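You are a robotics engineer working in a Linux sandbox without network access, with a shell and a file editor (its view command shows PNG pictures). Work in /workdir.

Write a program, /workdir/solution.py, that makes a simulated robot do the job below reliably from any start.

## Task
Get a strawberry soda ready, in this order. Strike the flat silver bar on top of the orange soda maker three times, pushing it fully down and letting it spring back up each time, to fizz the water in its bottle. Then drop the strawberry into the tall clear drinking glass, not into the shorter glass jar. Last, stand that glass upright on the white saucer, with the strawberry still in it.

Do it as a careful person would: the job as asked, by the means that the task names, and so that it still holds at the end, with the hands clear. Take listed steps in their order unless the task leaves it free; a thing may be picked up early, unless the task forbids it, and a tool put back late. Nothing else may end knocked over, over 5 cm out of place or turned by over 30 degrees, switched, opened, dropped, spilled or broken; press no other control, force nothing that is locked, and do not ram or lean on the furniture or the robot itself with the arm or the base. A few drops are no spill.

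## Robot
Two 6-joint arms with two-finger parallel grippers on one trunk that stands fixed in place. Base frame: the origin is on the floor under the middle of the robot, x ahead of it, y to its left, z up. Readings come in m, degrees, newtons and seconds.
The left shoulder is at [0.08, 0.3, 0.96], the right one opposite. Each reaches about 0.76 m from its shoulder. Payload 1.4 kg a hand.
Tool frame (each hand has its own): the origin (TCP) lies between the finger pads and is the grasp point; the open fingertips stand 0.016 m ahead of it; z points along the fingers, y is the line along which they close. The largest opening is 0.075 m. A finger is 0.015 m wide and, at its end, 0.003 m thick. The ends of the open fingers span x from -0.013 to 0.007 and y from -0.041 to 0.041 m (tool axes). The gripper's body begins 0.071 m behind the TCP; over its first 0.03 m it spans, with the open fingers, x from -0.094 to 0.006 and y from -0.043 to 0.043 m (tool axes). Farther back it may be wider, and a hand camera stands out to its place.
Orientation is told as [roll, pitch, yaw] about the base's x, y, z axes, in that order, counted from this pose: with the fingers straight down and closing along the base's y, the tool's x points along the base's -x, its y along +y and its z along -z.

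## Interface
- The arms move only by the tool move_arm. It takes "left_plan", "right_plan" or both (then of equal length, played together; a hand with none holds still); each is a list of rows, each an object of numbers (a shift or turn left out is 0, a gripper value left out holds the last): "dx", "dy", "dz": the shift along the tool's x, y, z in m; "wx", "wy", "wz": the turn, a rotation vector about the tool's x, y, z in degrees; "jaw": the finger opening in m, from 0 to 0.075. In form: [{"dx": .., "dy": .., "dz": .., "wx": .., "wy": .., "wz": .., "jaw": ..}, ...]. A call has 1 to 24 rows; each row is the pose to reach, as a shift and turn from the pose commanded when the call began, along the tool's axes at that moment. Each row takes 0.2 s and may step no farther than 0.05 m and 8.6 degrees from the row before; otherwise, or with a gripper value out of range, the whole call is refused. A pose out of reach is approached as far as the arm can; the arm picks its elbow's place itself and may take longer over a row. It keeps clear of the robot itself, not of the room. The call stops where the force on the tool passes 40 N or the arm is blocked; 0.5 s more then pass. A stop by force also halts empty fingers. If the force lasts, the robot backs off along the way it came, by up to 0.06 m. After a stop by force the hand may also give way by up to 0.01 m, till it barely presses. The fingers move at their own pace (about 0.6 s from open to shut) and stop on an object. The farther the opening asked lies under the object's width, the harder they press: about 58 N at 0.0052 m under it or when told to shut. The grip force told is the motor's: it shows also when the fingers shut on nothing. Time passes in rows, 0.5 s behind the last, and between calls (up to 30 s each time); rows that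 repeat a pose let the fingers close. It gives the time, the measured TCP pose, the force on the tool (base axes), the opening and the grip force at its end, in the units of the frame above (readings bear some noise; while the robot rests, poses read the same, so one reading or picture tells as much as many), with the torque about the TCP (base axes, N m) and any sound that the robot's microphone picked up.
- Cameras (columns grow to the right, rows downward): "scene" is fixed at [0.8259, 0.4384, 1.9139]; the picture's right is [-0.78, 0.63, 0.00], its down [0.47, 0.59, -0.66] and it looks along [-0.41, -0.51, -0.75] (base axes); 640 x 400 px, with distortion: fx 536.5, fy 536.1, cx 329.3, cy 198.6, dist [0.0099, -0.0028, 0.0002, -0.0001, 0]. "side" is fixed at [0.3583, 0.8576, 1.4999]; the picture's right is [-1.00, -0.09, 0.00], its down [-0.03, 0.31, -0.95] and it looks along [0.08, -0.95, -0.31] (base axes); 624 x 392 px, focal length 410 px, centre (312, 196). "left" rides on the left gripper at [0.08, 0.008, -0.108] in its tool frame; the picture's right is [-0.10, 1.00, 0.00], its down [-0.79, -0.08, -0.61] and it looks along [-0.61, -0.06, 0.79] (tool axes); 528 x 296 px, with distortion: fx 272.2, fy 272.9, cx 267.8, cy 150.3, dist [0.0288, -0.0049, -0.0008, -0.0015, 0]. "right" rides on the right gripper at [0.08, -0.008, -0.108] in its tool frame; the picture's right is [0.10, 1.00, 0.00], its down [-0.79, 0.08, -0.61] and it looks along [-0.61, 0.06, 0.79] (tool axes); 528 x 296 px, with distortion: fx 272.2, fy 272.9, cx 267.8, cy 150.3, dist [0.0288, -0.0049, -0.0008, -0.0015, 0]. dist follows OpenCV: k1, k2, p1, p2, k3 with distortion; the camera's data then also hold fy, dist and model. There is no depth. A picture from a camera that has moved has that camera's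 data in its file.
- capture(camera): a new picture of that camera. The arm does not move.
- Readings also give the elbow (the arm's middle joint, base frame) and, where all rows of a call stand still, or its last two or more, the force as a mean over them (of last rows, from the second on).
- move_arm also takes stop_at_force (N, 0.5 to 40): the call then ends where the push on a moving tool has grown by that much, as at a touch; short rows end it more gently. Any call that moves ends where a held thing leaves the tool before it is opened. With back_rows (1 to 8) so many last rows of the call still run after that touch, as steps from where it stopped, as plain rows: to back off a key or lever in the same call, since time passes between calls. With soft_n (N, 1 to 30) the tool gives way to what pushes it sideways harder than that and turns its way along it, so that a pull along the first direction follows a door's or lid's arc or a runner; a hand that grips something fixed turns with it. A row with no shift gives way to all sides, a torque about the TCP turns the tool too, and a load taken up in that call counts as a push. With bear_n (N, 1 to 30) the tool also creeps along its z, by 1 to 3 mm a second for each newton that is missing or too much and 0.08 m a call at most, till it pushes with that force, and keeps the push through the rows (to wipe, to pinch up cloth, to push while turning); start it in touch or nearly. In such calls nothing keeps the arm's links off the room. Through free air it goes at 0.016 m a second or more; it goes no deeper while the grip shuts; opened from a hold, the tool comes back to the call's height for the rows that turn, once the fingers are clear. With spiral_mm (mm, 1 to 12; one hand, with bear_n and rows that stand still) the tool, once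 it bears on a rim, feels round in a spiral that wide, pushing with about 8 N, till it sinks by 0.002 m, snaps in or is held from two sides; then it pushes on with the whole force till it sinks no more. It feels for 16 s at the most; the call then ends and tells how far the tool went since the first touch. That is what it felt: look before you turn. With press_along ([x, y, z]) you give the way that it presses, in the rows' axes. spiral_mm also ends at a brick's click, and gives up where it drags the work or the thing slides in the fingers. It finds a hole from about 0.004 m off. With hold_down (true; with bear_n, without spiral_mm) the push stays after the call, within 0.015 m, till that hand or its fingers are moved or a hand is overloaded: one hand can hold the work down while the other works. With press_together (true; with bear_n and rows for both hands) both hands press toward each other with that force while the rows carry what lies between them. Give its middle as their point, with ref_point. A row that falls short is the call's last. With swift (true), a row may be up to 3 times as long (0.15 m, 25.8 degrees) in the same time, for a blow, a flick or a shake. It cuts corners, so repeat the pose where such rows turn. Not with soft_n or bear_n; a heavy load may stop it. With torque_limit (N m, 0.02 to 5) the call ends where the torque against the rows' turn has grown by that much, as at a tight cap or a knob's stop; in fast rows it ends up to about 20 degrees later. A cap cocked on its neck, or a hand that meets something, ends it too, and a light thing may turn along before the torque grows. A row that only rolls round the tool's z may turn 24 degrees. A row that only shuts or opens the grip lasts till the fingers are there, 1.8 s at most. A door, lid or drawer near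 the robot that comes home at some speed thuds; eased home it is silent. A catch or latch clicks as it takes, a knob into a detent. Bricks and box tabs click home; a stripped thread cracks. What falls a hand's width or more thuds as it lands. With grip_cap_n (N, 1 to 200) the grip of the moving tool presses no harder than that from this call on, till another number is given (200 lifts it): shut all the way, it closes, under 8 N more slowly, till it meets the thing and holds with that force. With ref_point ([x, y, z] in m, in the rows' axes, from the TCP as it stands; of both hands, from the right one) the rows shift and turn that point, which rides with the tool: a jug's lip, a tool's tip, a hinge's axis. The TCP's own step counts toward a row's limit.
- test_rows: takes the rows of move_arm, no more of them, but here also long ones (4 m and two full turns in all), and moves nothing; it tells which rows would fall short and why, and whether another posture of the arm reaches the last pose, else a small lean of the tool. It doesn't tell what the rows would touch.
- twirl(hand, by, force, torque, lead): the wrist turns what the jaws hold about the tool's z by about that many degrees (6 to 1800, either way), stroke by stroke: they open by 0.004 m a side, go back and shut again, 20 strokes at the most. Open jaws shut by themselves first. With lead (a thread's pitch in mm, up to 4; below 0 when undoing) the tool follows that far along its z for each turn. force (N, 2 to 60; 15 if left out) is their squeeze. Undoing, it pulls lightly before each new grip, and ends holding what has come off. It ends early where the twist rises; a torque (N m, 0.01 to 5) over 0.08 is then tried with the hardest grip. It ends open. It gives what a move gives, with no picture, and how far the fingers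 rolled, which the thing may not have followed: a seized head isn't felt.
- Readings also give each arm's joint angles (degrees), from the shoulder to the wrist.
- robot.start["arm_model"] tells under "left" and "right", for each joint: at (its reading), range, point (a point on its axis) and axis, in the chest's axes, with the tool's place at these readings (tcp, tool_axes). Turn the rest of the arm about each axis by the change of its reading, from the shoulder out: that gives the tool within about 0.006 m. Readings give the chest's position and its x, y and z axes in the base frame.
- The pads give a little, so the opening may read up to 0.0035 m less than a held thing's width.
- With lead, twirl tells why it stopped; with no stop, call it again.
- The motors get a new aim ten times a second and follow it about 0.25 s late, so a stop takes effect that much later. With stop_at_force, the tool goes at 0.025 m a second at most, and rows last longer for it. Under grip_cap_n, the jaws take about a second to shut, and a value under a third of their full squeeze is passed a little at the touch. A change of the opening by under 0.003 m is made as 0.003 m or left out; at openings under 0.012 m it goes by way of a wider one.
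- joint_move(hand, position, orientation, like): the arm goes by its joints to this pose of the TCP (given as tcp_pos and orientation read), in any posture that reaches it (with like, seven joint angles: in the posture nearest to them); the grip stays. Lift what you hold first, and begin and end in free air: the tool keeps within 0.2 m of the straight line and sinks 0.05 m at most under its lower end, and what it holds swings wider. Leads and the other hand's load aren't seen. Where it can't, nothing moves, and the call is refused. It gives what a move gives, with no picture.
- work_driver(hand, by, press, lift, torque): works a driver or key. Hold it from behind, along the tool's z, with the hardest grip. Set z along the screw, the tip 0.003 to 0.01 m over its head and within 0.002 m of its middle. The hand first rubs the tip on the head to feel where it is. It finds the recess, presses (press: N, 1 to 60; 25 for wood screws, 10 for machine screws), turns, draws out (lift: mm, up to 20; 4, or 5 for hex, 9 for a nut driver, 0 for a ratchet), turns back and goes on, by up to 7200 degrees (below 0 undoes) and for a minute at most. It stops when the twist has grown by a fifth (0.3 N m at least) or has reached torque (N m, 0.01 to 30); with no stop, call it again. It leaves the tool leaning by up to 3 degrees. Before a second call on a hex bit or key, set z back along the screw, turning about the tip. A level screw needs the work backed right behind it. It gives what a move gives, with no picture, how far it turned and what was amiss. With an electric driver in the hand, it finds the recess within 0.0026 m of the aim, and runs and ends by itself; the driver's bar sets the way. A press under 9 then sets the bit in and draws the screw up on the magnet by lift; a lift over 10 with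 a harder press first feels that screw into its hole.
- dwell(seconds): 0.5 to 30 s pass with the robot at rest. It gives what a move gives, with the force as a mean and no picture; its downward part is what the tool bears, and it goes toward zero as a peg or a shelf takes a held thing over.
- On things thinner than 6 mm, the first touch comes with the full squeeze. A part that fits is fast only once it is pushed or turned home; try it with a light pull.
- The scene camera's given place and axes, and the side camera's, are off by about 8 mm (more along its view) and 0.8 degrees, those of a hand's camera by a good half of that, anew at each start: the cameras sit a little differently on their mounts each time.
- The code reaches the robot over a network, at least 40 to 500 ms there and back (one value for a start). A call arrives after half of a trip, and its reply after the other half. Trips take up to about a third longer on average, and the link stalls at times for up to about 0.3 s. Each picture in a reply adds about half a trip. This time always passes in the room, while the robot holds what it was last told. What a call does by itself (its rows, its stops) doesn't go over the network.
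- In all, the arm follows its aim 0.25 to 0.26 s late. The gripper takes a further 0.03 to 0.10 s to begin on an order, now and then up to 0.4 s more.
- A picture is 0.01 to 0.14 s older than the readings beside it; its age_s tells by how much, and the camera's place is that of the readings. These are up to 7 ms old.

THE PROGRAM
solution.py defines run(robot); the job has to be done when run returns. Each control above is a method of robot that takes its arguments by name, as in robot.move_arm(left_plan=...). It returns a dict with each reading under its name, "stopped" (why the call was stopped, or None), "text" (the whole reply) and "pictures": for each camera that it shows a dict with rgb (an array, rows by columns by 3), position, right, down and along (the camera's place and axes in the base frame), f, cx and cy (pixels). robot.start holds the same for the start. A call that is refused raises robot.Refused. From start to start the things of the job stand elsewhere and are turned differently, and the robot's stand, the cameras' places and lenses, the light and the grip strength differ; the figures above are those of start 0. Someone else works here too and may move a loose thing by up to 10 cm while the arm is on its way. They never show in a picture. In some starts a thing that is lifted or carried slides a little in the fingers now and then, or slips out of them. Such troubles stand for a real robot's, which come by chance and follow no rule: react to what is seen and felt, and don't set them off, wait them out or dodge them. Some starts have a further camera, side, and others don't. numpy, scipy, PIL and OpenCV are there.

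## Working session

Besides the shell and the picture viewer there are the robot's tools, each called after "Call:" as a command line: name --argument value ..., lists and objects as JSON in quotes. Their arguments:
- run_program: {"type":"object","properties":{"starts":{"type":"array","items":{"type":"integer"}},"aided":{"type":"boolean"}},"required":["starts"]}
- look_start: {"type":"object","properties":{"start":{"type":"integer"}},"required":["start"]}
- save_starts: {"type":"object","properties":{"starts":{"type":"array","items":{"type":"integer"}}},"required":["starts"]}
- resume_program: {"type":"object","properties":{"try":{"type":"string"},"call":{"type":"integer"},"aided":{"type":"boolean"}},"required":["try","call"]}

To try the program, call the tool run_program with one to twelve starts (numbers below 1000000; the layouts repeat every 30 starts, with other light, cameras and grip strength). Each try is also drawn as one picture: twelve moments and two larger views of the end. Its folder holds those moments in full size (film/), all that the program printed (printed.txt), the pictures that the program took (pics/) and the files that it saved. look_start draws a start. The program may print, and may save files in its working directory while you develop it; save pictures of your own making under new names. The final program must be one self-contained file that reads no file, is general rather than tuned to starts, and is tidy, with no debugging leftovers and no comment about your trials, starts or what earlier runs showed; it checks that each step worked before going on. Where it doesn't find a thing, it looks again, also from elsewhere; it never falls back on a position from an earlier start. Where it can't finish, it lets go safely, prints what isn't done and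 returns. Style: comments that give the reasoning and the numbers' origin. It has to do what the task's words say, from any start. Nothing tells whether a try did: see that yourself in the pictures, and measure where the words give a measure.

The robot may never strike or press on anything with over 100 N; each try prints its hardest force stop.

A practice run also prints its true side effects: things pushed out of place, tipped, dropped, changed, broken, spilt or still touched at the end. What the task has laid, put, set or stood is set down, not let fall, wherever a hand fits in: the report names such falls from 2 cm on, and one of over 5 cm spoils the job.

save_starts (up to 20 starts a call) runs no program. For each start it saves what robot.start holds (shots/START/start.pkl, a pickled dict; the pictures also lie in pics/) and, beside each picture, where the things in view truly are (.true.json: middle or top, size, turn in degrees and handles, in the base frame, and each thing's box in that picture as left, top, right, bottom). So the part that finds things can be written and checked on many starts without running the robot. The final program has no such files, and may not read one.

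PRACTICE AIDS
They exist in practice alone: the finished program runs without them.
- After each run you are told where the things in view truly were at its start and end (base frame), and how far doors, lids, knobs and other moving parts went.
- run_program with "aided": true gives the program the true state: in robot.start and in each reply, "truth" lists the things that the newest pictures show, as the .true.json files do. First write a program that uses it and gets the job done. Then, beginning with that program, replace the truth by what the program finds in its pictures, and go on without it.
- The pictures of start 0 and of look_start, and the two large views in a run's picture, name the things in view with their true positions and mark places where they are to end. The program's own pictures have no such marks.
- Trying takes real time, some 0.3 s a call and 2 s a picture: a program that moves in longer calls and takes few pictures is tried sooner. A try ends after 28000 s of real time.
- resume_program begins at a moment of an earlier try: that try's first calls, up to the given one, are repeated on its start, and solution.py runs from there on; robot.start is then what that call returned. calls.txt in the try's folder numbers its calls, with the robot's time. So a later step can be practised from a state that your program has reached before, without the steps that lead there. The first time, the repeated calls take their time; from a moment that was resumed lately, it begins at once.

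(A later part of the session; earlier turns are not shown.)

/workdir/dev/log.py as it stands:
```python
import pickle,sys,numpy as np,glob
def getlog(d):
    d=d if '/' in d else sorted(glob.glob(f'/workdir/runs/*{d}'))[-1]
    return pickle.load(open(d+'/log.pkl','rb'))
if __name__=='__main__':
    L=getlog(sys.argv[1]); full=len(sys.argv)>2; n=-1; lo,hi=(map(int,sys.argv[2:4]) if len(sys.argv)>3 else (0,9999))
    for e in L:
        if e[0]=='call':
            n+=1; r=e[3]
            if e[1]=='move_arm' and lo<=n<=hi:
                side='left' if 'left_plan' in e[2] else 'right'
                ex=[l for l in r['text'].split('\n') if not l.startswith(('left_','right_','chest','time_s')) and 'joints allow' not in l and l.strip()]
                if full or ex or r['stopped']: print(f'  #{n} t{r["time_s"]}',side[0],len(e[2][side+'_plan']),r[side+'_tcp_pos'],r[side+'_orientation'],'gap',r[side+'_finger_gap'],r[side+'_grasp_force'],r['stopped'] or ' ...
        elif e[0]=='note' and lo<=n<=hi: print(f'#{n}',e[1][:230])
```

```bash
cd /workdir; python3 dev/log.py 008_start4 | head -150; wc -l dev/p*.py
```

```text
#40 places {soda maker: [0.7815, 0.151, 0.89], strawberry: [0.4601, 0.1058, 0.89], glass: [0.4489, 0.0233, 0.89], saucer: [0.5805, 0.3827, 0.89]} {soda maker: [], strawberry: [[0.7406, 0.1795, 0.89]], glass: [[0.7122, -0.3909, 0.89], 
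#44 soda maker [[[0.7900, 0.1480, 0.8830], 0.7400, 1.0000]] true [0.766, 0.17, 1.245]
#46 soda maker [[[0.7900, 0.1780, 0.8910], 0.7800, 1.0000]] true [0.766, 0.17, 1.245]
  #49 t86.1 l 2 [0.6892, 0.1714, 1.2605] [176.4, -71.3, 170.2] gap 0.0201 0.0 stopped in row 2 (left hand): the arm was blocked (hand on something outside); the commanded pose is now the measured one ['heard: click', 'stops so far: 1', 'stopped in row 2 (left hand): the arm was blocked (hand on something outside); the commanded pose is now the measured one']
#49 strike 0.0994 -0.0094 True
  #50 t87.2 l 1 [0.7104, 0.1663, 1.2766] [179.8, -73.0, 167.2] gap 0.0201 0.1  ['stops so far: 1']
  #51 t88.9 l 2 [0.6891, 0.1727, 1.261] [176.4, -71.5, 170.6] gap 0.0201 0.1 stopped in row 2 (left hand): the arm was blocked (hand on something outside); the commanded pose is now the measured one ['heard: click', 'stops so far: 2', 'stopped in row 2 (left hand): the arm was blocked (hand on something outside); the commanded pose is now the measured one']
#51 strike 0.0999 -0.0099 True
  #52 t90.0 l 1 [0.7074, 0.1664, 1.2777] [179.8, -73.1, 166.9] gap 0.0201 0.1  ['stops so far: 2']
  #53 t91.7 l 2 [0.6886, 0.1712, 1.26] [177.0, -73.2, 169.9] gap 0.0201 0.0 stopped in row 2 (left hand): the arm was blocked (hand on something outside); the commanded pose is now the measured one ['heard: click', 'stops so far: 3', 'stopped in row 2 (left hand): the arm was blocked (hand on something outside); the commanded pose is now the measured one']
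#53 strike 0.0989 -0.0089 True
  #54 t92.8 l 1 [0.7083, 0.1672, 1.2761] [-179.4, -73.1, 166.0] gap 0.0201 0.0  ['stops so far: 3']
  #55 t94.5 l 4 [0.6302, 0.1839, 1.2672] [-7.0, -85.5, -6.2] gap 0.0201 0.1  ['stops so far: 3']
  #56 t97.6 l 11 [0.3031, 0.2488, 1.1182] [-0.3, -21.7, -11.2] gap 0.0201 0.1  ['stops so far: 3']
  #57 t99.3 l 4 [0.2586, 0.1571, 1.1177] [-1.7, -21.3, -34.5] gap 0.0201 0.0  ['stops so far: 3']
  #58 t100.9 l 4 [0.3614, 0.08, 1.0601] [-1.7, -16.3, -34.7] gap 0.0749 0.1  ['stops so far: 3']
#59 glass [[[0.4410, -0.0210, 0.8930], 0.3600, 1.0000], [[0.4420, -0.0210, 0.8920], 0.3500, 1.0000]] true [0.45, -0.013, 0.945]
  #60 t104.2 l 5 [0.4112, -0.0814, 1.0578] [-3.3, -47.6, -44.0] gap 0.0749 0.0  ['stops so far: 3']
#61 glass [] true [0.475, -0.081, 0.945]
  #62 t107.8 l 8 [0.226, 0.1144, 1.1201] [-2.5, -22.5, -46.0] gap 0.0749 0.1  ['stops so far: 3']
  #63 t110.3 l 8 [0.297, 0.3563, 1.1168] [1.3, -21.4, 11.6] gap 0.0749 0.1  ['stops so far: 3']
  #64 t112.6 l 7 [0.5381, 0.406, 1.0506] [1.9, -36.2, 10.6] gap 0.0749 0.1  ['stops so far: 3']
#65 glass [[[0.7010, 0.4180, 0.9310], 0.5800, 1.0000], [[0.7000, 0.4180, 0.9310], 0.5600, 1.0000], [[0.7010, 0.4180, 0.9310], 0.5500, 1.0000]] true [0.475, -0.081, 0.945]
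  #66 t114.8 l 1 [0.5206, 0.3885, 1.0487] [1.5, -31.4, 9.5] gap 0.0749 0.0  ['stops so far: 3']
#67 glass [[[0.6830, 0.4120, 0.9370], 0.5300, 1.0000], [[0.6830, 0.4120, 0.9370], 0.5200, 1.0000], [[0.7530, 0.4490, 0.9240], 0.4900, 1.0000]] true [0.475, -0.081, 0.945]
  #68 t118.3 l 6 [0.3018, 0.3486, 1.1212] [1.4, -22.1, 10.1] gap 0.0749 0.1  ['stops so far: 3']
  #69 t120.1 l 5 [0.2792, 0.1922, 1.1159] [-1.0, -21.1, -25.4] gap 0.0749 0.1  ['stops so far: 3']
  #70 t121.8 l 4 [0.3791, 0.1419, 1.0587] [-0.9, -11.6, -25.5] gap 0.0749 0.1  ['stops so far: 3']
#71 strawberry [[[0.4520, 0.0980, 0.8850], 0.7900, 1.0000]] true [0.456, 0.109, 0.905]
#71 berry plan left [-27.2199, 20.0000] -27.2199
  #72 t123.8 l 2 [0.4277, 0.1107, 1.056] [-1.2, -16.8, -26.5] gap 0.0551 0.1  ['stops so far: 3']
  #73 t125.5 l 4 [0.4214, 0.1098, 0.9463] [-1.2, -15.6, -26.9] gap 0.0551 0.2  ['stops so far: 3']
#74 strawberry [[[0.4560, 0.1050, 0.8870], 0.7600, 1.0000]] true [0.456, 0.109, 0.905]
  #75 t127.3 l 2 [0.4416, 0.1107, 0.9291] [-1.2, -16.0, -26.7] gap 0.0551 0.0  ['stops so far: 3']
  #76 t128.3 l 1 [0.4474, 0.1086, 0.9268] [-1.1, -16.2, -26.7] gap 0.0551 0.1  ['stops so far: 3']
#77 strawberry [[[0.4580, 0.1090, 0.8880], 0.7500, 1.0000]] true [0.456, 0.109, 0.905]
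  #78 t130.2 l 2 [0.4549, 0.1093, 0.9125] [-1.1, -17.1, -26.7] gap 0.0551 0.1  ['stops so far: 3']
  #79 t131.3 l 1 [0.4548, 0.1112, 0.907] [-1.2, -16.9, -26.7] gap 0.0551 0.1  ['stops so far: 3']
  #80 t134.3 l 1 [0.4546, 0.1109, 0.9068] [-1.3, -16.8, -26.6] gap 0.0255 2.7  ['stops so far: 3']
#80 berry gap 0.0255
  #81 t136.0 l 4 [0.4207, 0.1072, 0.9363] [-1.3, -16.2, -27.0] gap 0.0255 3.2  ['stops so far: 3']
  #82 t137.9 l 5 [0.4247, 0.1066, 1.0534] [-1.3, -16.6, -26.9] gap 0.0255 2.6  ['stops so far: 3']
  #83 t142.3 l 17 [0.627, 0.4031, 1.0797] [2.2, -55.8, 8.4] gap 0.0255 2.5  ['stops so far: 3']
#84 glass [[[0.8540, 0.4990, 0.9090], 0.5800, 1.0000], [[0.6860, 0.4310, 0.9340], 0.4300, 0.6500], [[0.7140, 0.3290, 0.8970], 0.1700, 0.5800]] true [0.475, -0.081, 0.945]
  #85 t144.9 l 3 [0.5617, 0.4295, 1.0431] [1.9, -41.1, 12.7] gap 0.0749 0.1  ['heard: thud', 'stops so far: 3']
#86 glass [] true [0.475, -0.081, 0.945]
  #87 t148.3 l 8 [0.2982, 0.3639, 1.1187] [1.6, -21.9, 13.6] gap 0.0749 0.0  ['stops so far: 3']
  #88 t151.0 l 9 [0.2231, 0.1192, 1.1178] [-2.4, -21.8, -45.9] gap 0.0749 0.1  ['stops so far: 3']
  #89 t153.5 l 8 [0.4094, -0.0815, 1.0524] [-3.1, -46.5, -44.4] gap 0.0749 0.0  ['stops so far: 3']
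#90 glass [[[0.7900, -0.5950, 0.9260], 0.8000, 1.0000], [[0.7310, -0.5550, 0.8960], 0.5400, 1.0000]] true [0.475, -0.081, 0.945]
  #91 t156.1 l 3 [0.3182, -0.0278, 1.0566] [-4.0, -51.4, -47.7] gap 0.0749 0.0  ['stops so far: 3']
#92 glass [[[0.7260, -0.5470, 0.9230], 0.6000, 1.0000], [[0.7100, -0.6390, 0.8820], 0.4600, 1.0000]] true [0.475, -0.081, 0.945]
  #93 t158.2 l 2 [0.2635, 0.0252, 1.063] [-4.0, -53.0, -48.8] gap 0.0749 0.0  ['stops so far: 3']
#94 glass [[[0.7680, -0.5950, 0.9120], 0.8200, 1.0000], [[0.7690, -0.5950, 0.9120], 0.8100, 1.0000], [[0.7700, -0.5940, 0.9110], 0.8100, 1.0000]] true [0.475, -0.081, 0.945]
  #95 t160.8 l 4 [0.2026, 0.0969, 1.1218] [-2.5, -22.5, -52.2] gap 0.0749 0.0  ['stops so far: 3']
  #96 t163.4 l 9 [0.2971, 0.3514, 1.1182] [1.3, -21.6, 11.5] gap 0.0749 0.1  ['stops so far: 3']
  #97 t165.7 l 7 [0.5383, 0.4061, 1.0493] [1.7, -35.9, 11.2] gap 0.0749 0.0  ['stops so far: 3']
#98 glass [[[0.6980, 0.4190, 0.9320], 0.5600, 1.0000], [[0.6980, 0.4310, 0.9320], 0.5000, 1.0000], [[0.7430, 0.4490, 0.9250], 0.4500, 1.0000]] true [0.475, -0.081, 0.945]
  #99 t167.9 l 1 [0.5192, 0.3917, 1.0412] [1.5, -30.6, 10.1] gap 0.0749 0.1  ['stops so far: 3']
#100 glass [[[0.6960, 0.4130, 0.9340], 0.5600, 1.0000], [[0.7550, 0.4480, 0.9230], 0.5300, 1.0000]] true [0.475, -0.081, 0.945]
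  #101 t171.2 l 6 [0.3037, 0.3504, 1.1219] [1.4, -22.2, 10.5] gap 0.0749 0.0  ['stops so far: 3']
  #102 t173.0 l 5 [0.2787, 0.1906, 1.1172] [-0.8, -21.2, -25.3] gap 0.0749 0.1  ['stops so far: 3']
  #103 t174.7 l 4 [0.3739, 0.1456, 1.0551] [-0.9, -11.0, -25.5] gap 0.0749 0.1  ['stops so far: 3']
#104 strawberry [] true [0.554, 0.395, 0.907]
  #105 t177.1 l 5 [0.5488, 0.212, 1.0475] [-0.2, -31.0, -9.9] gap 0.0749 0.0  ['stops so far: 3']
#106 strawberry [] true [0.554, 0.395, 0.907]
  #107 t179.8 l 7 [0.3015, 0.2566, 1.1193] [0.0, -22.0, -10.1] gap 0.0749 0.1  ['stops so far: 3']
  #108 t181.2 l 3 [0.3012, 0.3423, 1.1191] [1.1, -21.9, 9.4] gap 0.0749 0.0  ['stops so far: 3']
  #109 t182.3 l 1 [0.3011, 0.3427, 1.1191] [1.1, -21.9, 9.5] gap 0.0749 0.0  ['stops so far: 3']
  #111 t183.9 l 1 [0.3012, 0.3431, 1.1189] [1.1, -21.9, 9.5] gap 0.0749 0.0  ['stops so far: 3']
  #112 t185.6 l 4 [0.2876, 0.2153, 1.1169] [-0.5, -21.3, -19.8] gap 0.0749 0.0  ['stops so far: 3']
  #113 t186.7 l 1 [0.2876, 0.2153, 1.1169] [-0.5, -21.3, -19.8] gap 0.0749 0.1  ['stops so far: 3']
  #115 t188.2 l 1 [0.2873, 0.214, 1.1166] [-0.5, -21.2, -20.1] gap 0.0749 0.0  ['stops so far: 3']
  #116 t189.8 l 4 [0.2304, 0.1234, 1.1194] [-2.2, -21.7, -44.2] gap 0.0749 0.2  ['stops so far: 3']
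  #117 t190.9 l 1 [0.2304, 0.1233, 1.1194] [-2.2, -21.7, -44.1] gap 0.0749 0.1  ['stops so far: 3']
  #121 t193.6 l 1 [0.228, 0.1207, 1.1197] [-2.3, -21.8, -44.9] gap 0.0749 0.0  ['stops so far: 3']
  #122 t196.7 l 11 [0.2576, 0.446, 1.1178] [2.8, -22.2, 33.8] gap 0.0749 0.0  ['stops so far: 3']
  #123 t197.7 r 1 [0.2691, -0.443, 1.1116] [0.0, -24.8, -34.9] gap 0.0749 0.0  ['stops so far: 3']
  #124 t199.4 r 4 [0.3093, -0.3437, 1.1101] [0.4, -24.4, -10.6] gap 0.0749 0.1  ['stops so far: 3']
  #125 t200.4 r 1 [0.3093, -0.3438, 1.1101] [0.4, -24.4, -10.7] gap 0.0749 0.1  ['stops so far: 3']
  #127 t201.9 r 1 [0.3095, -0.3434, 1.1105] [0.3, -24.5, -10.6] gap 0.0749 0.1  ['stops so far: 3']
  #128 t203.6 r 4 [0.2982, -0.214, 1.1115] [0.3, -24.9, 19.3] gap 0.0749 0.1  ['stops so far: 3']
  #129 t204.6 r 1 [0.2981, -0.2139, 1.1114] [0.3, -24.9, 19.3] gap 0.0749 0.1  ['stops so far: 3']
  #131 t206.2 r 1 [0.2986, -0.2146, 1.1113] [0.2, -24.9, 19.5] gap 0.0749 0.1  ['stops so far: 3']
  #132 t207.9 r 4 [0.2422, -0.1255, 1.113] [0.0, -24.9, 44.3] gap 0.0749 0.1  ['stops so far: 3']
  #133 t208.9 r 1 [0.2421, -0.1254, 1.1131] [0.1, -24.9, 44.3] gap 0.0749 0.0  ['stops so far: 3']
  #137 t211.5 r 1 [0.2436, -0.1274, 1.1127] [0.0, -24.8, 44.0] gap 0.0749 0.1  ['stops so far: 3']
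  #138 t214.5 r 11 [0.2695, -0.4429, 1.1121] [0.2, -24.9, -34.8] gap 0.0749 0.1  ['stops so far: 3']
  #139 t231.6 l 1 [0.2546, 0.4501, 1.119] [2.8, -22.3, 35.1] gap 0.0749 0.0  ['stops so far: 3']
  #140 t233.2 l 4 [0.2996, 0.34, 1.1177] [1.4, -21.7, 8.5] gap 0.0749 0.0  ['stops so far: 3']
  #141 t235.1 l 5 [0.4508, 0.3638, 1.0562] [1.2, -16.3, 8.6] gap 0.0749 0.0  ['stops so far: 3']
#142 strawberry [[[0.5600, 0.3830, 0.8860], 0.7800, 1.0000]] true [0.554, 0.395, 0.907]
#142 berry plan left [9.3940, 20.0000] 9.3940
  #143 t237.4 l 2 [0.5294, 0.3774, 1.0528] [1.3, -31.8, 8.6] gap 0.057 0.0  ['stops so far: 3']
  #144 t239.2 l 4 [0.5246, 0.3806, 0.9497] [1.3, -17.0, 8.9] gap 0.054 0.0  ['stops so far: 3']
#145 strawberry [[[0.5580, 0.3940, 0.8880], 0.7700, 1.0000]] true [0.554, 0.395, 0.907]
  #146 t241.0 l 2 [0.5424, 0.3928, 0.9261] [1.5, -16.5, 9.0] gap 0.054 0.0  ['stops so far: 3']
  #147 t242.2 l 1 [0.5501, 0.3932, 0.928] [1.5, -17.0, 8.9] gap 0.054 0.0  ['stops so far: 3']
  #148 t243.4 l 1 [0.5502, 0.3928, 0.9282] [1.5, -17.0, 8.9] gap 0.054 0.1  ['stops so far: 3']
  #149 t244.4 l 1 [0.5476, 0.3926, 0.9215] [1.4, -16.5, 8.9] gap 0.054 0.1  ['stops so far: 3']
  #150 t245.5 l 1 [0.5461, 0.3924, 0.9218] [1.4, -16.2, 8.9] gap 0.054 0.1  ['stops so far: 3']
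  #151 t246.6 l 1 [0.5485, 0.3928, 0.9373] [1.4, -17.2, 8.9] gap 0.054 0.2  ['stops so far: 3']
#152 strawberry [[[0.5520, 0.3960, 0.8900], 0.7600, 1.0000]] true [0.55, 0.396, 0.907]
  #153 t248.3 l 2 [0.5489, 0.3942, 0.9173] [1.4, -17.8, 8.8] gap 0.054 0.0  ['stops so far: 3']
  #154 t249.4 l 1 [0.5515, 0.3947, 0.9129] [0.8, -18.5, 8.9] gap 0.054 0.1  ['stops so far: 3']
  #155 t250.5 l 1 [0.5511, 0.3949, 0.9127] [0.6, -19.5, 8.9] gap 0.054 0.1  ['stops so far: 3']
  #156 t251.6 l 1 [0.5508, 0.3952, 0.9126] [0.4, -20.1, 8.9] gap 0.054 0.0  ['stops so far: 3']
  #157 t252.7 l 1 [0.5505, 0.3952, 0.9126] [0.4, -20.7, 8.9] gap 0.054 0.0  ['stops so far: 3']
  #158 t253.8 l 1 [0.5504, 0.3954, 0.9121] [0.2, -21.0, 8.9] gap 0.054 0.1  ['stops so far: 3']
  #159 t256.2 l 1 [0.5493, 0.3942, 0.9119] [-0.5, -21.1, 9.1] gap 0.0312 3.1  ['stops so far: 3']
#159 berry gap 0.0312
  #160 t257.8 l 4 [0.5239, 0.3831, 0.9252] [1.0, -15.2, 9.0] gap 0.0312 2.8  ['stops so far: 3']
  #161 t259.7 l 5 [0.532, 0.3819, 1.0383] [1.4, -30.4, 8.6] gap 0.0312 2.0  ['stops so far: 3']
  #162 t261.8 l 6 [0.637, 0.4039, 1.0795] [2.0, -56.1, 8.2] gap 0.0312 2.3  ['stops so far: 3']
#163 glass [[[0.6930, 0.4310, 0.9320], 0.3900, 0.6500], [[0.6920, 0.4320, 0.9330], 0.3800, 0.6300]] true [0.475, -0.081, 0.945]
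  #164 t264.3 l 3 [0.6811, 0.4278, 1.0684] [1.9, -57.1, 8.5] gap 0.0312 2.0  ['left hand out of reach, approached as far as the arm can: row 3 (row 3: the arm is stretched; short by 0.008 m and 0.0 degrees)', 'stops so far: 3']
  #165 t265.4 l 1 [0.6842, 0.4287, 1.0632] [1.9, -57.0, 8.5] gap 0.0312 2.4  ['stops so far: 3']
#166 glass [[[0.6980, 0.4450, 0.9260], 0.5100, 0.6000], [[0.6980, 0.4450, 0.9260], 0.4700, 0.6000], [[0.6980, 0.4440, 0.9260], 0.4600, 0.6000]] true [0.475, -0.081, 0.945]
  #167 t267.7 l 1 [0.6843, 0.4288, 1.0639] [1.9, -57.2, 8.5] gap 0.0429 0.0  ['heard: thud', 'stops so far: 3']
  #168 t269.6 l 5 [0.5343, 0.4055, 1.0454] [0.4, -34.7, 12.1] gap 0.0749 0.1  ['stops so far: 3']
#169 glass [[[0.7530, 0.4530, 0.9230], 0.5700, 1.0000], [[0.7020, 0.4210, 0.9320], 0.5300, 1.0000], [[0.7000, 0.4200, 0.9320], 0.5100, 1.0000]] true [0.475, -0.081, 0.945]
  #170 t271.7 l 1 [0.5385, 0.406, 1.045] [0.4, -38.4, 12.0] gap 0.0749 0.1  ['stops so far: 3']
#171 glass [[[0.7010, 0.4190, 0.9300], 0.5900, 1.0000], [[0.7010, 0.4190, 0.9300], 0.5600, 1.0000], [[0.7470, 0.4550, 0.9250], 0.5300, 1.0000]] true [0.475, -0.081, 0.945]
  #172 t273.9 l 1 [0.5306, 0.3897, 1.0556] [0.4, -35.5, 10.3] gap 0.0749 0.1  ['stops so far: 3']
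#173 glass [[[0.6990, 0.4160, 0.9340], 0.5200, 1.0000], [[0.6990, 0.4160, 0.9340], 0.5100, 1.0000], [[0.6990, 0.4160, 0.9340], 0.5000, 1.0000]] true [0.475, -0.081, 0.945]
#173 in glass? 0.1203 0.5390
  #174 t276.3 l 2 [0.4575, 0.3761, 1.0431] [0.4, -18.4, 10.9] gap 0.0749 0.0  ['stops so far: 3']
#175 strawberry [] true [0.629, 0.39, 0.902]
  #176 t277.9 l 1 [0.4682, 0.3652, 1.0557] [0.3, -20.3, 9.2] gap 0.0749 0.0  ['stops so far: 3']
#177 strawberry [[[0.6900, 0.3730, 0.8470], 0.5800, 1.0000]] true [0.629, 0.39, 0.902]
  #178 t279.6 l 2 [0.5124, 0.3535, 1.0469] [0.3, -34.0, 6.7] gap 0.0749 0.0  ['stops so far: 3']
#179 strawberry [[[0.6950, 0.3840, 0.8510], 0.5400, 1.0000]] true [0.629, 0.39, 0.902]
  #180 t281.9 l 4 [0.5614, 0.2184, 1.0521] [-0.1, -35.0, -9.3] gap 0.0749 0.1  ['stops so far: 3']
#181 strawberry [] true [0.629, 0.39, 0.902]
  #182 t284.9 l 8 [0.3102, 0.3451, 1.1081] [0.3, -24.6, 9.7] gap 0.0749 0.1  ['stops so far: 3']
  #184 t286.4 l 1 [0.3096, 0.346, 1.1074] [0.3, -24.5, 10.0] gap 0.0749 0.1  ['stops so far: 3']
  #185 t288.1 l 4 [0.2966, 0.2151, 1.1064] [-0.4, -24.4, -20.0] gap 0.0749 0.1  ['stops so far: 3']
  #186 t289.1 l 1 [0.2966, 0.215, 1.1065] [-0.4, -24.4, -20.0] gap 0.0749 0.1  ['stops so far: 3']
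  #188 t290.7 l 1 [0.2969, 0.2156, 1.1065] [-0.4, -24.4, -19.9] gap 0.0749 0.0  ['stops so far: 3']
  #189 t292.4 l 4 [0.2356, 0.1246, 1.1082] [-0.5, -24.3, -44.8] gap 0.0749 0.0  ['stops so far: 3']
  #190 t293.4 l 1 [0.2356, 0.1246, 1.1082] [-0.5, -24.3, -44.8] gap 0.0749 0.1  ['stops so far: 3']
  #194 t296.0 l 1 [0.2356, 0.1245, 1.1083] [-0.5, -24.3, -44.8] gap 0.0749 0.0  ['stops so far: 3']
  #195 t299.1 l 11 [0.2629, 0.4438, 1.1094] [0.7, -24.5, 34.8] gap 0.0749 0.1  ['stops so far: 3']
  #196 t300.1 r 1 [0.2693, -0.4411, 1.1112] [0.2, -24.8, -34.9] gap 0.0749 0.1  ['stops so far: 3']
  #197 t301.7 r 4 [0.3081, -0.3466, 1.1098] [0.3, -24.5, -10.7] gap 0.0749 0.0  ['stops so far: 3']
  #198 t302.8 r 1 [0.3081, -0.3465, 1.1099] [0.3, -24.5, -10.7] gap 0.0749 0.0  ['stops so far: 3']
  #200 t304.4 r 1 [0.3096, -0.348, 1.1099] [0.2, -24.4, -10.7] gap 0.0749 0.0  ['stops so far: 3']
  #201 t306.3 r 5 [0.2996, -0.2171, 1.1111] [0.3, -25.0, 19.3] gap 0.0749 0.1  ['stops so far: 3']
  #202 t307.4 r 1 [0.2996, -0.2173, 1.111] [0.2, -25.0, 19.4] gap 0.0749 0.1  ['stops so far: 3']
  #204 t308.9 r 1 [0.3008, -0.2197, 1.111] [0.2, -24.9, 19.0] gap 0.0749 0.0  ['stops so far: 3']
   47 dev/p0_head.py
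   89 dev/p1_vis.py
  248 dev/p2_find.py
  213 dev/p3_arm.py
  430 dev/p4_job.py
 1027 totalException ignored on flushing sys.stdout:
BrokenPipeError: [Errno 32] Broken pipe
```

```bash
cd /workdir; cat dev/p0_head.py dev/p3_arm.py
```

```text
"""Fizz the water, drop the strawberry into the glass, stand the glass on the saucer.

The fixed cameras only tell roughly where to look. The arms are soft and their readings are off
by up to a centimetre, so every touch is aimed from the camera on the hand that makes it.
Lengths are in m, in the base frame unless said otherwise.
"""
import itertools
from dataclasses import dataclass

import cv2
import numpy as np
from scipy.spatial.transform import Rotation

UP = np.array([0.0, 0.0, 1.0])

# Sizes of the kitchen and its things, as measured.
COUNTER = 0.89
GLASS_HEIGHT, GLASS_RADIUS, GLASS_FLOOR = 0.11, 0.036, 0.008
JAR_HEIGHT = 0.085
SAUCER_HEIGHT, SAUCER_RADIUS, SAUCER_FLOOR = 0.023, 0.07, 0.005
BERRY_RADIUS = 0.0135

# Where each arm's upright first axis meets the height of its shoulder.
BASES = {"left": np.array([0.06, 0.3, 0.96]), "right": np.array([0.06, -0.3, 0.96])}


def unit(vectors):
    return vectors / (np.linalg.norm(vectors, axis=-1, keepdims=True) + 1e-12)


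def flat(vector):
    return vector * [1.0, 1.0, 0.0]


def apart(a, b):
    """Distance as seen from above."""
    return np.linalg.norm(flat(a - b), axis=-1)


def spread_over(start, end, count):
    """A column of evenly spread values that keeps half a step off both ends."""
    return start + (end - start) * ((np.arange(count) + 0.5) / count)[:, None]


def in_working_area(places):
    """Ahead of the robot's stand, and no farther than a slanted hand reaches at the counter."""
    return (places[..., 0] > 0.25) & (np.minimum(*(apart(places, base) for base in BASES.values())) < 0.69)


# ---------------------------------------------------------------------------------------------
# The arms. A hand's pose is (place of the TCP, tool axes as columns).
# ---------------------------------------------------------------------------------------------

FINGERS_DOWN = np.diag([-1.0, 1.0, -1.0])
CAMERA_AT = np.array([0.08, 0.0, -0.108])  # tool frame
TRAVEL_HEIGHT = 1.055                      # of the TCP: the fingertips pass 0.04 over the glass
WIDE_OPEN = 0.075

# From the robot's arm_model: first axis to shoulder, upper arm, forearm (set off from the elbow's
# zero by BEND), the link between the wrist's pitch and yaw, and that yaw axis in the tool frame.
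SHOULDER, UPPER_ARM, FOREARM, BEND, WRIST_LINK = 0.02, 0.264, 0.2522, np.radians(13.76), 0.074
WRIST_AT = np.array([-0.0438, 0.0, -0.1664])
# Joint ranges, less room for the corrections that come on top of a plan. The elbow's least angle
# keeps the arm from being stretched straight.
JOINTS_LOW = np.radians([-100, -70, 40, -83, -75, -108])
JOINTS_HIGH = np.radians([100, 105, 163, 83, 75, 108])

# One finger as the hand's camera sees it: (x, y beyond its inner face, z) in the tool frame.
FINGER_INNER = np.array([(-0.004, 0.0004, 0.016), (-0.013, -0.0012, 0.0), (-0.024, -0.0004, -0.0125),
                         (-0.035, 0.0012, -0.025), (-0.06, 0.0016, -0.04)])
FINGER_OUTER = np.array([(0.004, 0.0046, 0.015), (0.0045, 0.0066, 0.0), (0.005, 0.0122, -0.02),
                         (0.006, 0.0198, -0.04)])
FINGER_TIP = np.array([(0.003, 0.0, 0.016), (0.003, 0.003, 0.016)])
FINGER_ROOT = np.array([(x, y, -0.06) for x in (0.007, -0.08) for y in (0.0, 0.026)])


def toward(heading):
    return np.array([np.cos(np.radians(heading)), np.sin(np.radians(heading)), 0.0])


def attitude(heading, tilt):
    """Tool axes with a level grip, the fingers raised by `tilt` degrees from down toward `heading`."""
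    return Rotation.from_euler("ZY", [heading, -tilt], degrees=True).as_matrix() @ FINGERS_DOWN


def heading_and_tilt(axes):
    heading = np.degrees(np.arctan2(-axes[0, 1], axes[1, 1]))
    return heading, np.degrees(np.arctan2(axes[:, 2] @ toward(heading), -axes[2, 2]))


def turn_between(axes, other):
    """The rotation vector from one set of axes to another, in the former."""
    return Rotation.from_matrix(axes.T @ other).as_rotvec()


def straight(start, end, pace):
    """Poses on a straight line, at most `pace` apart and turning 190 degrees for each m of it."""
    turn = turn_between(start[1], end[1])
    count = int(np.ceil(max(np.linalg.norm(end[0] - start[0]), 0.3 * np.linalg.norm(turn), 1e-6) / pace))
    return [(start[0] + part * (end[0] - start[0]), start[1] @ Rotation.from_rotvec(part * turn).as_matrix())
            for part in np.arange(1, count + 1) / count]


def along(corners, count):
    """Evenly spaced points of a broken line."""
    way = np.r_[0, np.cumsum(np.linalg.norm(np.diff(corners, axis=0), axis=1))]
    return np.stack([np.interp(np.linspace(0, way[-1], count), way, column) for column in corners.T], 1)


def on_fingers(points, gap):
    """Points of the one finger, placed on each of the two."""
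    return [(points + [0, gap / 2, 0]) * [1, hand, 1] for hand in (1, -1)]


def hand_points(gap):
    """Points all over the hand, in the tool frame: fingers, body and wrist, camera on its stalk."""
    finger = np.vstack([along(FINGER_INNER, 9), along(FINGER_OUTER, 7), FINGER_ROOT])
    body = list(itertools.product(np.linspace(-0.094, 0.006, 6), np.linspace(-0.05, 0.05, 5), (-0.071, -0.1, -0.14)))
    stalk = along(np.array([(0.0, 0.0, -0.12), CAMERA_AT]), 5)
    return np.vstack([*on_fingers(finger, gap), body, stalk, block(CAMERA_AT - 0.02, CAMERA_AT + 0.02, 0.01)])


class Arm:
    """One arm. Its joints are soft, so it keeps apart what it was told (aim) and where it is."""

    def __init__(self, robot, side):
        self.robot, self.side, self.base = robot, side, BASES[side]
        self.outward = 1 if side == "left" else -1
        self.mount_error = np.zeros(3)  # where the camera sits, less where it is said to; tool frame
        self.read(robot.start)
        self.aim = self.place, self.axes

    def read(self, reply):
        self.place = np.array(reply[self.side + "_tcp_pos"], float)
        self.axes = Rotation.from_euler("xyz", reply[self.side + "_orientation"], degrees=True).as_matrix() @ FINGERS_DOWN
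        self.gap = reply[self.side + "_finger_gap"]

    # Geometry

    def heading_to(self, place):
        return np.degrees(np.arctan2(place[1] - self.base[1], place[0] - self.base[0]))

    def joints(self, place, axes):
        """Joint angles for a pose, elbow up. Beyond reach, those of the stretched arm."""
        wrist, fingers = place + axes @ WRIST_AT - self.base, axes[:, 2]
        out = unit(flat(wrist))
        across = np.cross(UP, out)
        pitch = np.arctan2(fingers @ out, fingers[2]) % (2 * np.pi)
        link = np.sin(pitch) * out + np.cos(pitch) * UP
        ahead, above = wrist @ out - WRIST_LINK * np.sin(pitch) - SHOULDER, wrist[2] - WRIST_LINK * np.cos(pitch)
        elbow = np.arccos(np.clip((ahead ** 2 + above ** 2 - UPPER_ARM ** 2 - FOREARM ** 2)
                                  / (2 * UPPER_ARM * FOREARM), -1, 1))
        shoulder = np.arctan2(ahead, above) - np.arctan2(FOREARM * np.sin(elbow), UPPER_ARM + FOREARM * np.cos(elbow))
        yaw = np.arcsin(np.clip(fingers @ across, -1, 1))
        unrolled = across * np.cos(yaw) - link * np.sin(yaw)
        roll = np.arctan2(np.cross(unrolled, axes[:, 1]) @ fingers, unrolled @ axes[:, 1])
        return np.array([np.arctan2(out[1], out[0]), shoulder, elbow + BEND, pitch - shoulder - elbow - BEND, yaw, roll])

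    def pose_at(self, joints):
        swing, shoulder, elbow, wrist, yaw, roll = joints
        out = toward(np.degrees(swing))
        upper, fore, link = (np.sin(angle) * out + np.cos(angle) * UP
                             for angle in (shoulder, shoulder + elbow - BEND, shoulder + elbow + wrist))
        fingers = link * np.cos(yaw) + np.cross(UP, out) * np.sin(yaw)
        unrolled = np.cross(UP, out) * np.cos(yaw) - link * np.sin(yaw)
        closing = unrolled * np.cos(roll) + np.cross(fingers, unrolled) * np.sin(roll)
        axes = np.stack([np.cross(closing, fingers), closing, fingers], 1)
        return self.base + SHOULDER * out + UPPER_ARM * upper + FOREARM * fore + WRIST_LINK * link - axes @ WRIST_AT, axes

    def reaches(self, place, axes):
        joints = self.joints(place, axes)
        return bool(np.all((JOINTS_LOW < joints) & (joints < JOINTS_HIGH)))

    def steepest(self, place, heading, least_tilt):
        """The pose here with the least tilt that is in reach (raised fingers reach farther), or None."""
        poses = ((place, attitude(heading, tilt)) for tilt in np.arange(least_tilt, 116, 5))
        return next((pose for pose in poses if self.reaches(*pose)), None)

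    def over(self, place, axes):
        """The pose at travelling height straight above this one, or None."""
        heading, tilt = heading_and_tilt(axes)
        return (self.steepest(flat(place) + TRAVEL_HEIGHT * UP, heading, tilt)
                or self.steepest(flat(place) + TRAVEL_HEIGHT * UP, self.heading_to(place), 20))

    def drawn_in(self, heading):
        """A pose from which the arm can swing round clear of all that stands on the counter."""
        return self.base + 0.25 * toward(heading) + 0.15 * UP, attitude(heading, 25)

    # Moving

    def follow(self, poses, jaw=None, **options):
        """Aim at the poses in turn. Gives the last reply; a stop ends it early."""
        for first in range(0, len(poses), 24):
            batch, (origin, axes) = poses[first:first + 24], self.aim
            rows = [dict(zip(("dx", "dy", "dz", "wx", "wy", "wz"),
                             map(float, [*axes.T @ (place - origin), *np.degrees(turn_between(axes, turned))])),
                         **({} if jaw is None else {"jaw": jaw})) for place, turned in batch]
            reply = self.robot.move_arm(**{self.side + "_plan": rows}, **options)
            self.read(reply)
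            # After a stop, or a row that fell short, the robot aims at where the hand has got to.
            cut_short = reply["stopped"] or "out of reach" in reply["text"]
            self.aim = (self.place, self.axes) if cut_short else batch[-1]
            if reply["stopped"]:
                break
        return reply

    def line(self, place, axes, pace=0.03, **options):
        return self.follow(straight(self.aim, (place, axes), pace), **options)

    def swing(self, place, axes, pace=0.04, **options):
        """Go by even turns of the joints: unlike a straight line, that never leaves the arm's reach."""
        start, end = self.joints(*self.aim), self.joints(place, axes)
        for count in itertools.count(1):
            poses = [self.aim] + [self.pose_at(joints) for joints in np.linspace(start, end, count + 1)[1:]]
            if all(len(straight(a, b, pace)) == 1 for a, b in zip(poses, poses[1:])):
                return self.follow(poses[1:], **options)

    def shift(self, place, axes=None, pace=0.02, **options):
        """Move the aim by what the hand lacks to this pose, which makes up for its sag."""
        turned = self.aim[1] if axes is None else axes @ self.axes.T @ self.aim[1]
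        return self.line(self.aim[0] + place - self.place, turned, pace, **options)

    def settle(self, place, axes=None, within=0.002):
        """Shift till the hand is there; the joints' friction swallows part of each small move."""
        for _ in range(6):
            if np.linalg.norm(place - self.place) < within or self.shift(place, axes)["stopped"]:
                break

    def set_jaw(self, jaw, **options):
        return self.follow([self.aim], jaw, **options)

    # Seeing

    def snapshot(self):
        return self.robot.capture(camera=self.side)["pictures"][self.side], self.place, self.axes, self.gap

    def view(self, picture, place, axes, gap):
        view = View(picture, doubt=0.055)  # the hand is turned 2 to 6 degrees off its reading
        view.eye += axes @ self.mount_error
        for finger in on_fingers(np.vstack([FINGER_INNER, FINGER_OUTER, FINGER_ROOT]), gap):
            view.hide(place + finger @ axes.T)
        return view

    def look(self):
        return self.view(*self.snapshot())

    def calibrate(self, snapshots):
        """Find where the camera sits on the hand, from the edges of the dark fingers."""
        views = [(View(picture), *rest) for picture, *rest in snapshots]
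        edges = ((along(FINGER_INNER, 16), (0, 1, 0)), (along(FINGER_OUTER, 20), (0, -1, 0)),
                 (along(FINGER_TIP, 3), (0, 0, -1)))

        def score(errors, width):
            steps = [view.step("light", view.edge(place + (points - errors[:, None]) @ axes.T,
                                                  axes @ (np.array(inward) * [1, hand, 1])), width)
                     for view, place, axes, gap in views for curve, inward in edges
                     for hand, points in zip((1, -1), on_fingers(curve, gap))]
            return np.tanh(-np.nan_to_num(np.hstack(steps)) / 0.8).mean(1)

        self.mount_error = refine(score, np.zeros(3), [0.006] * 3, [8, 4, 2, 1.5])
```

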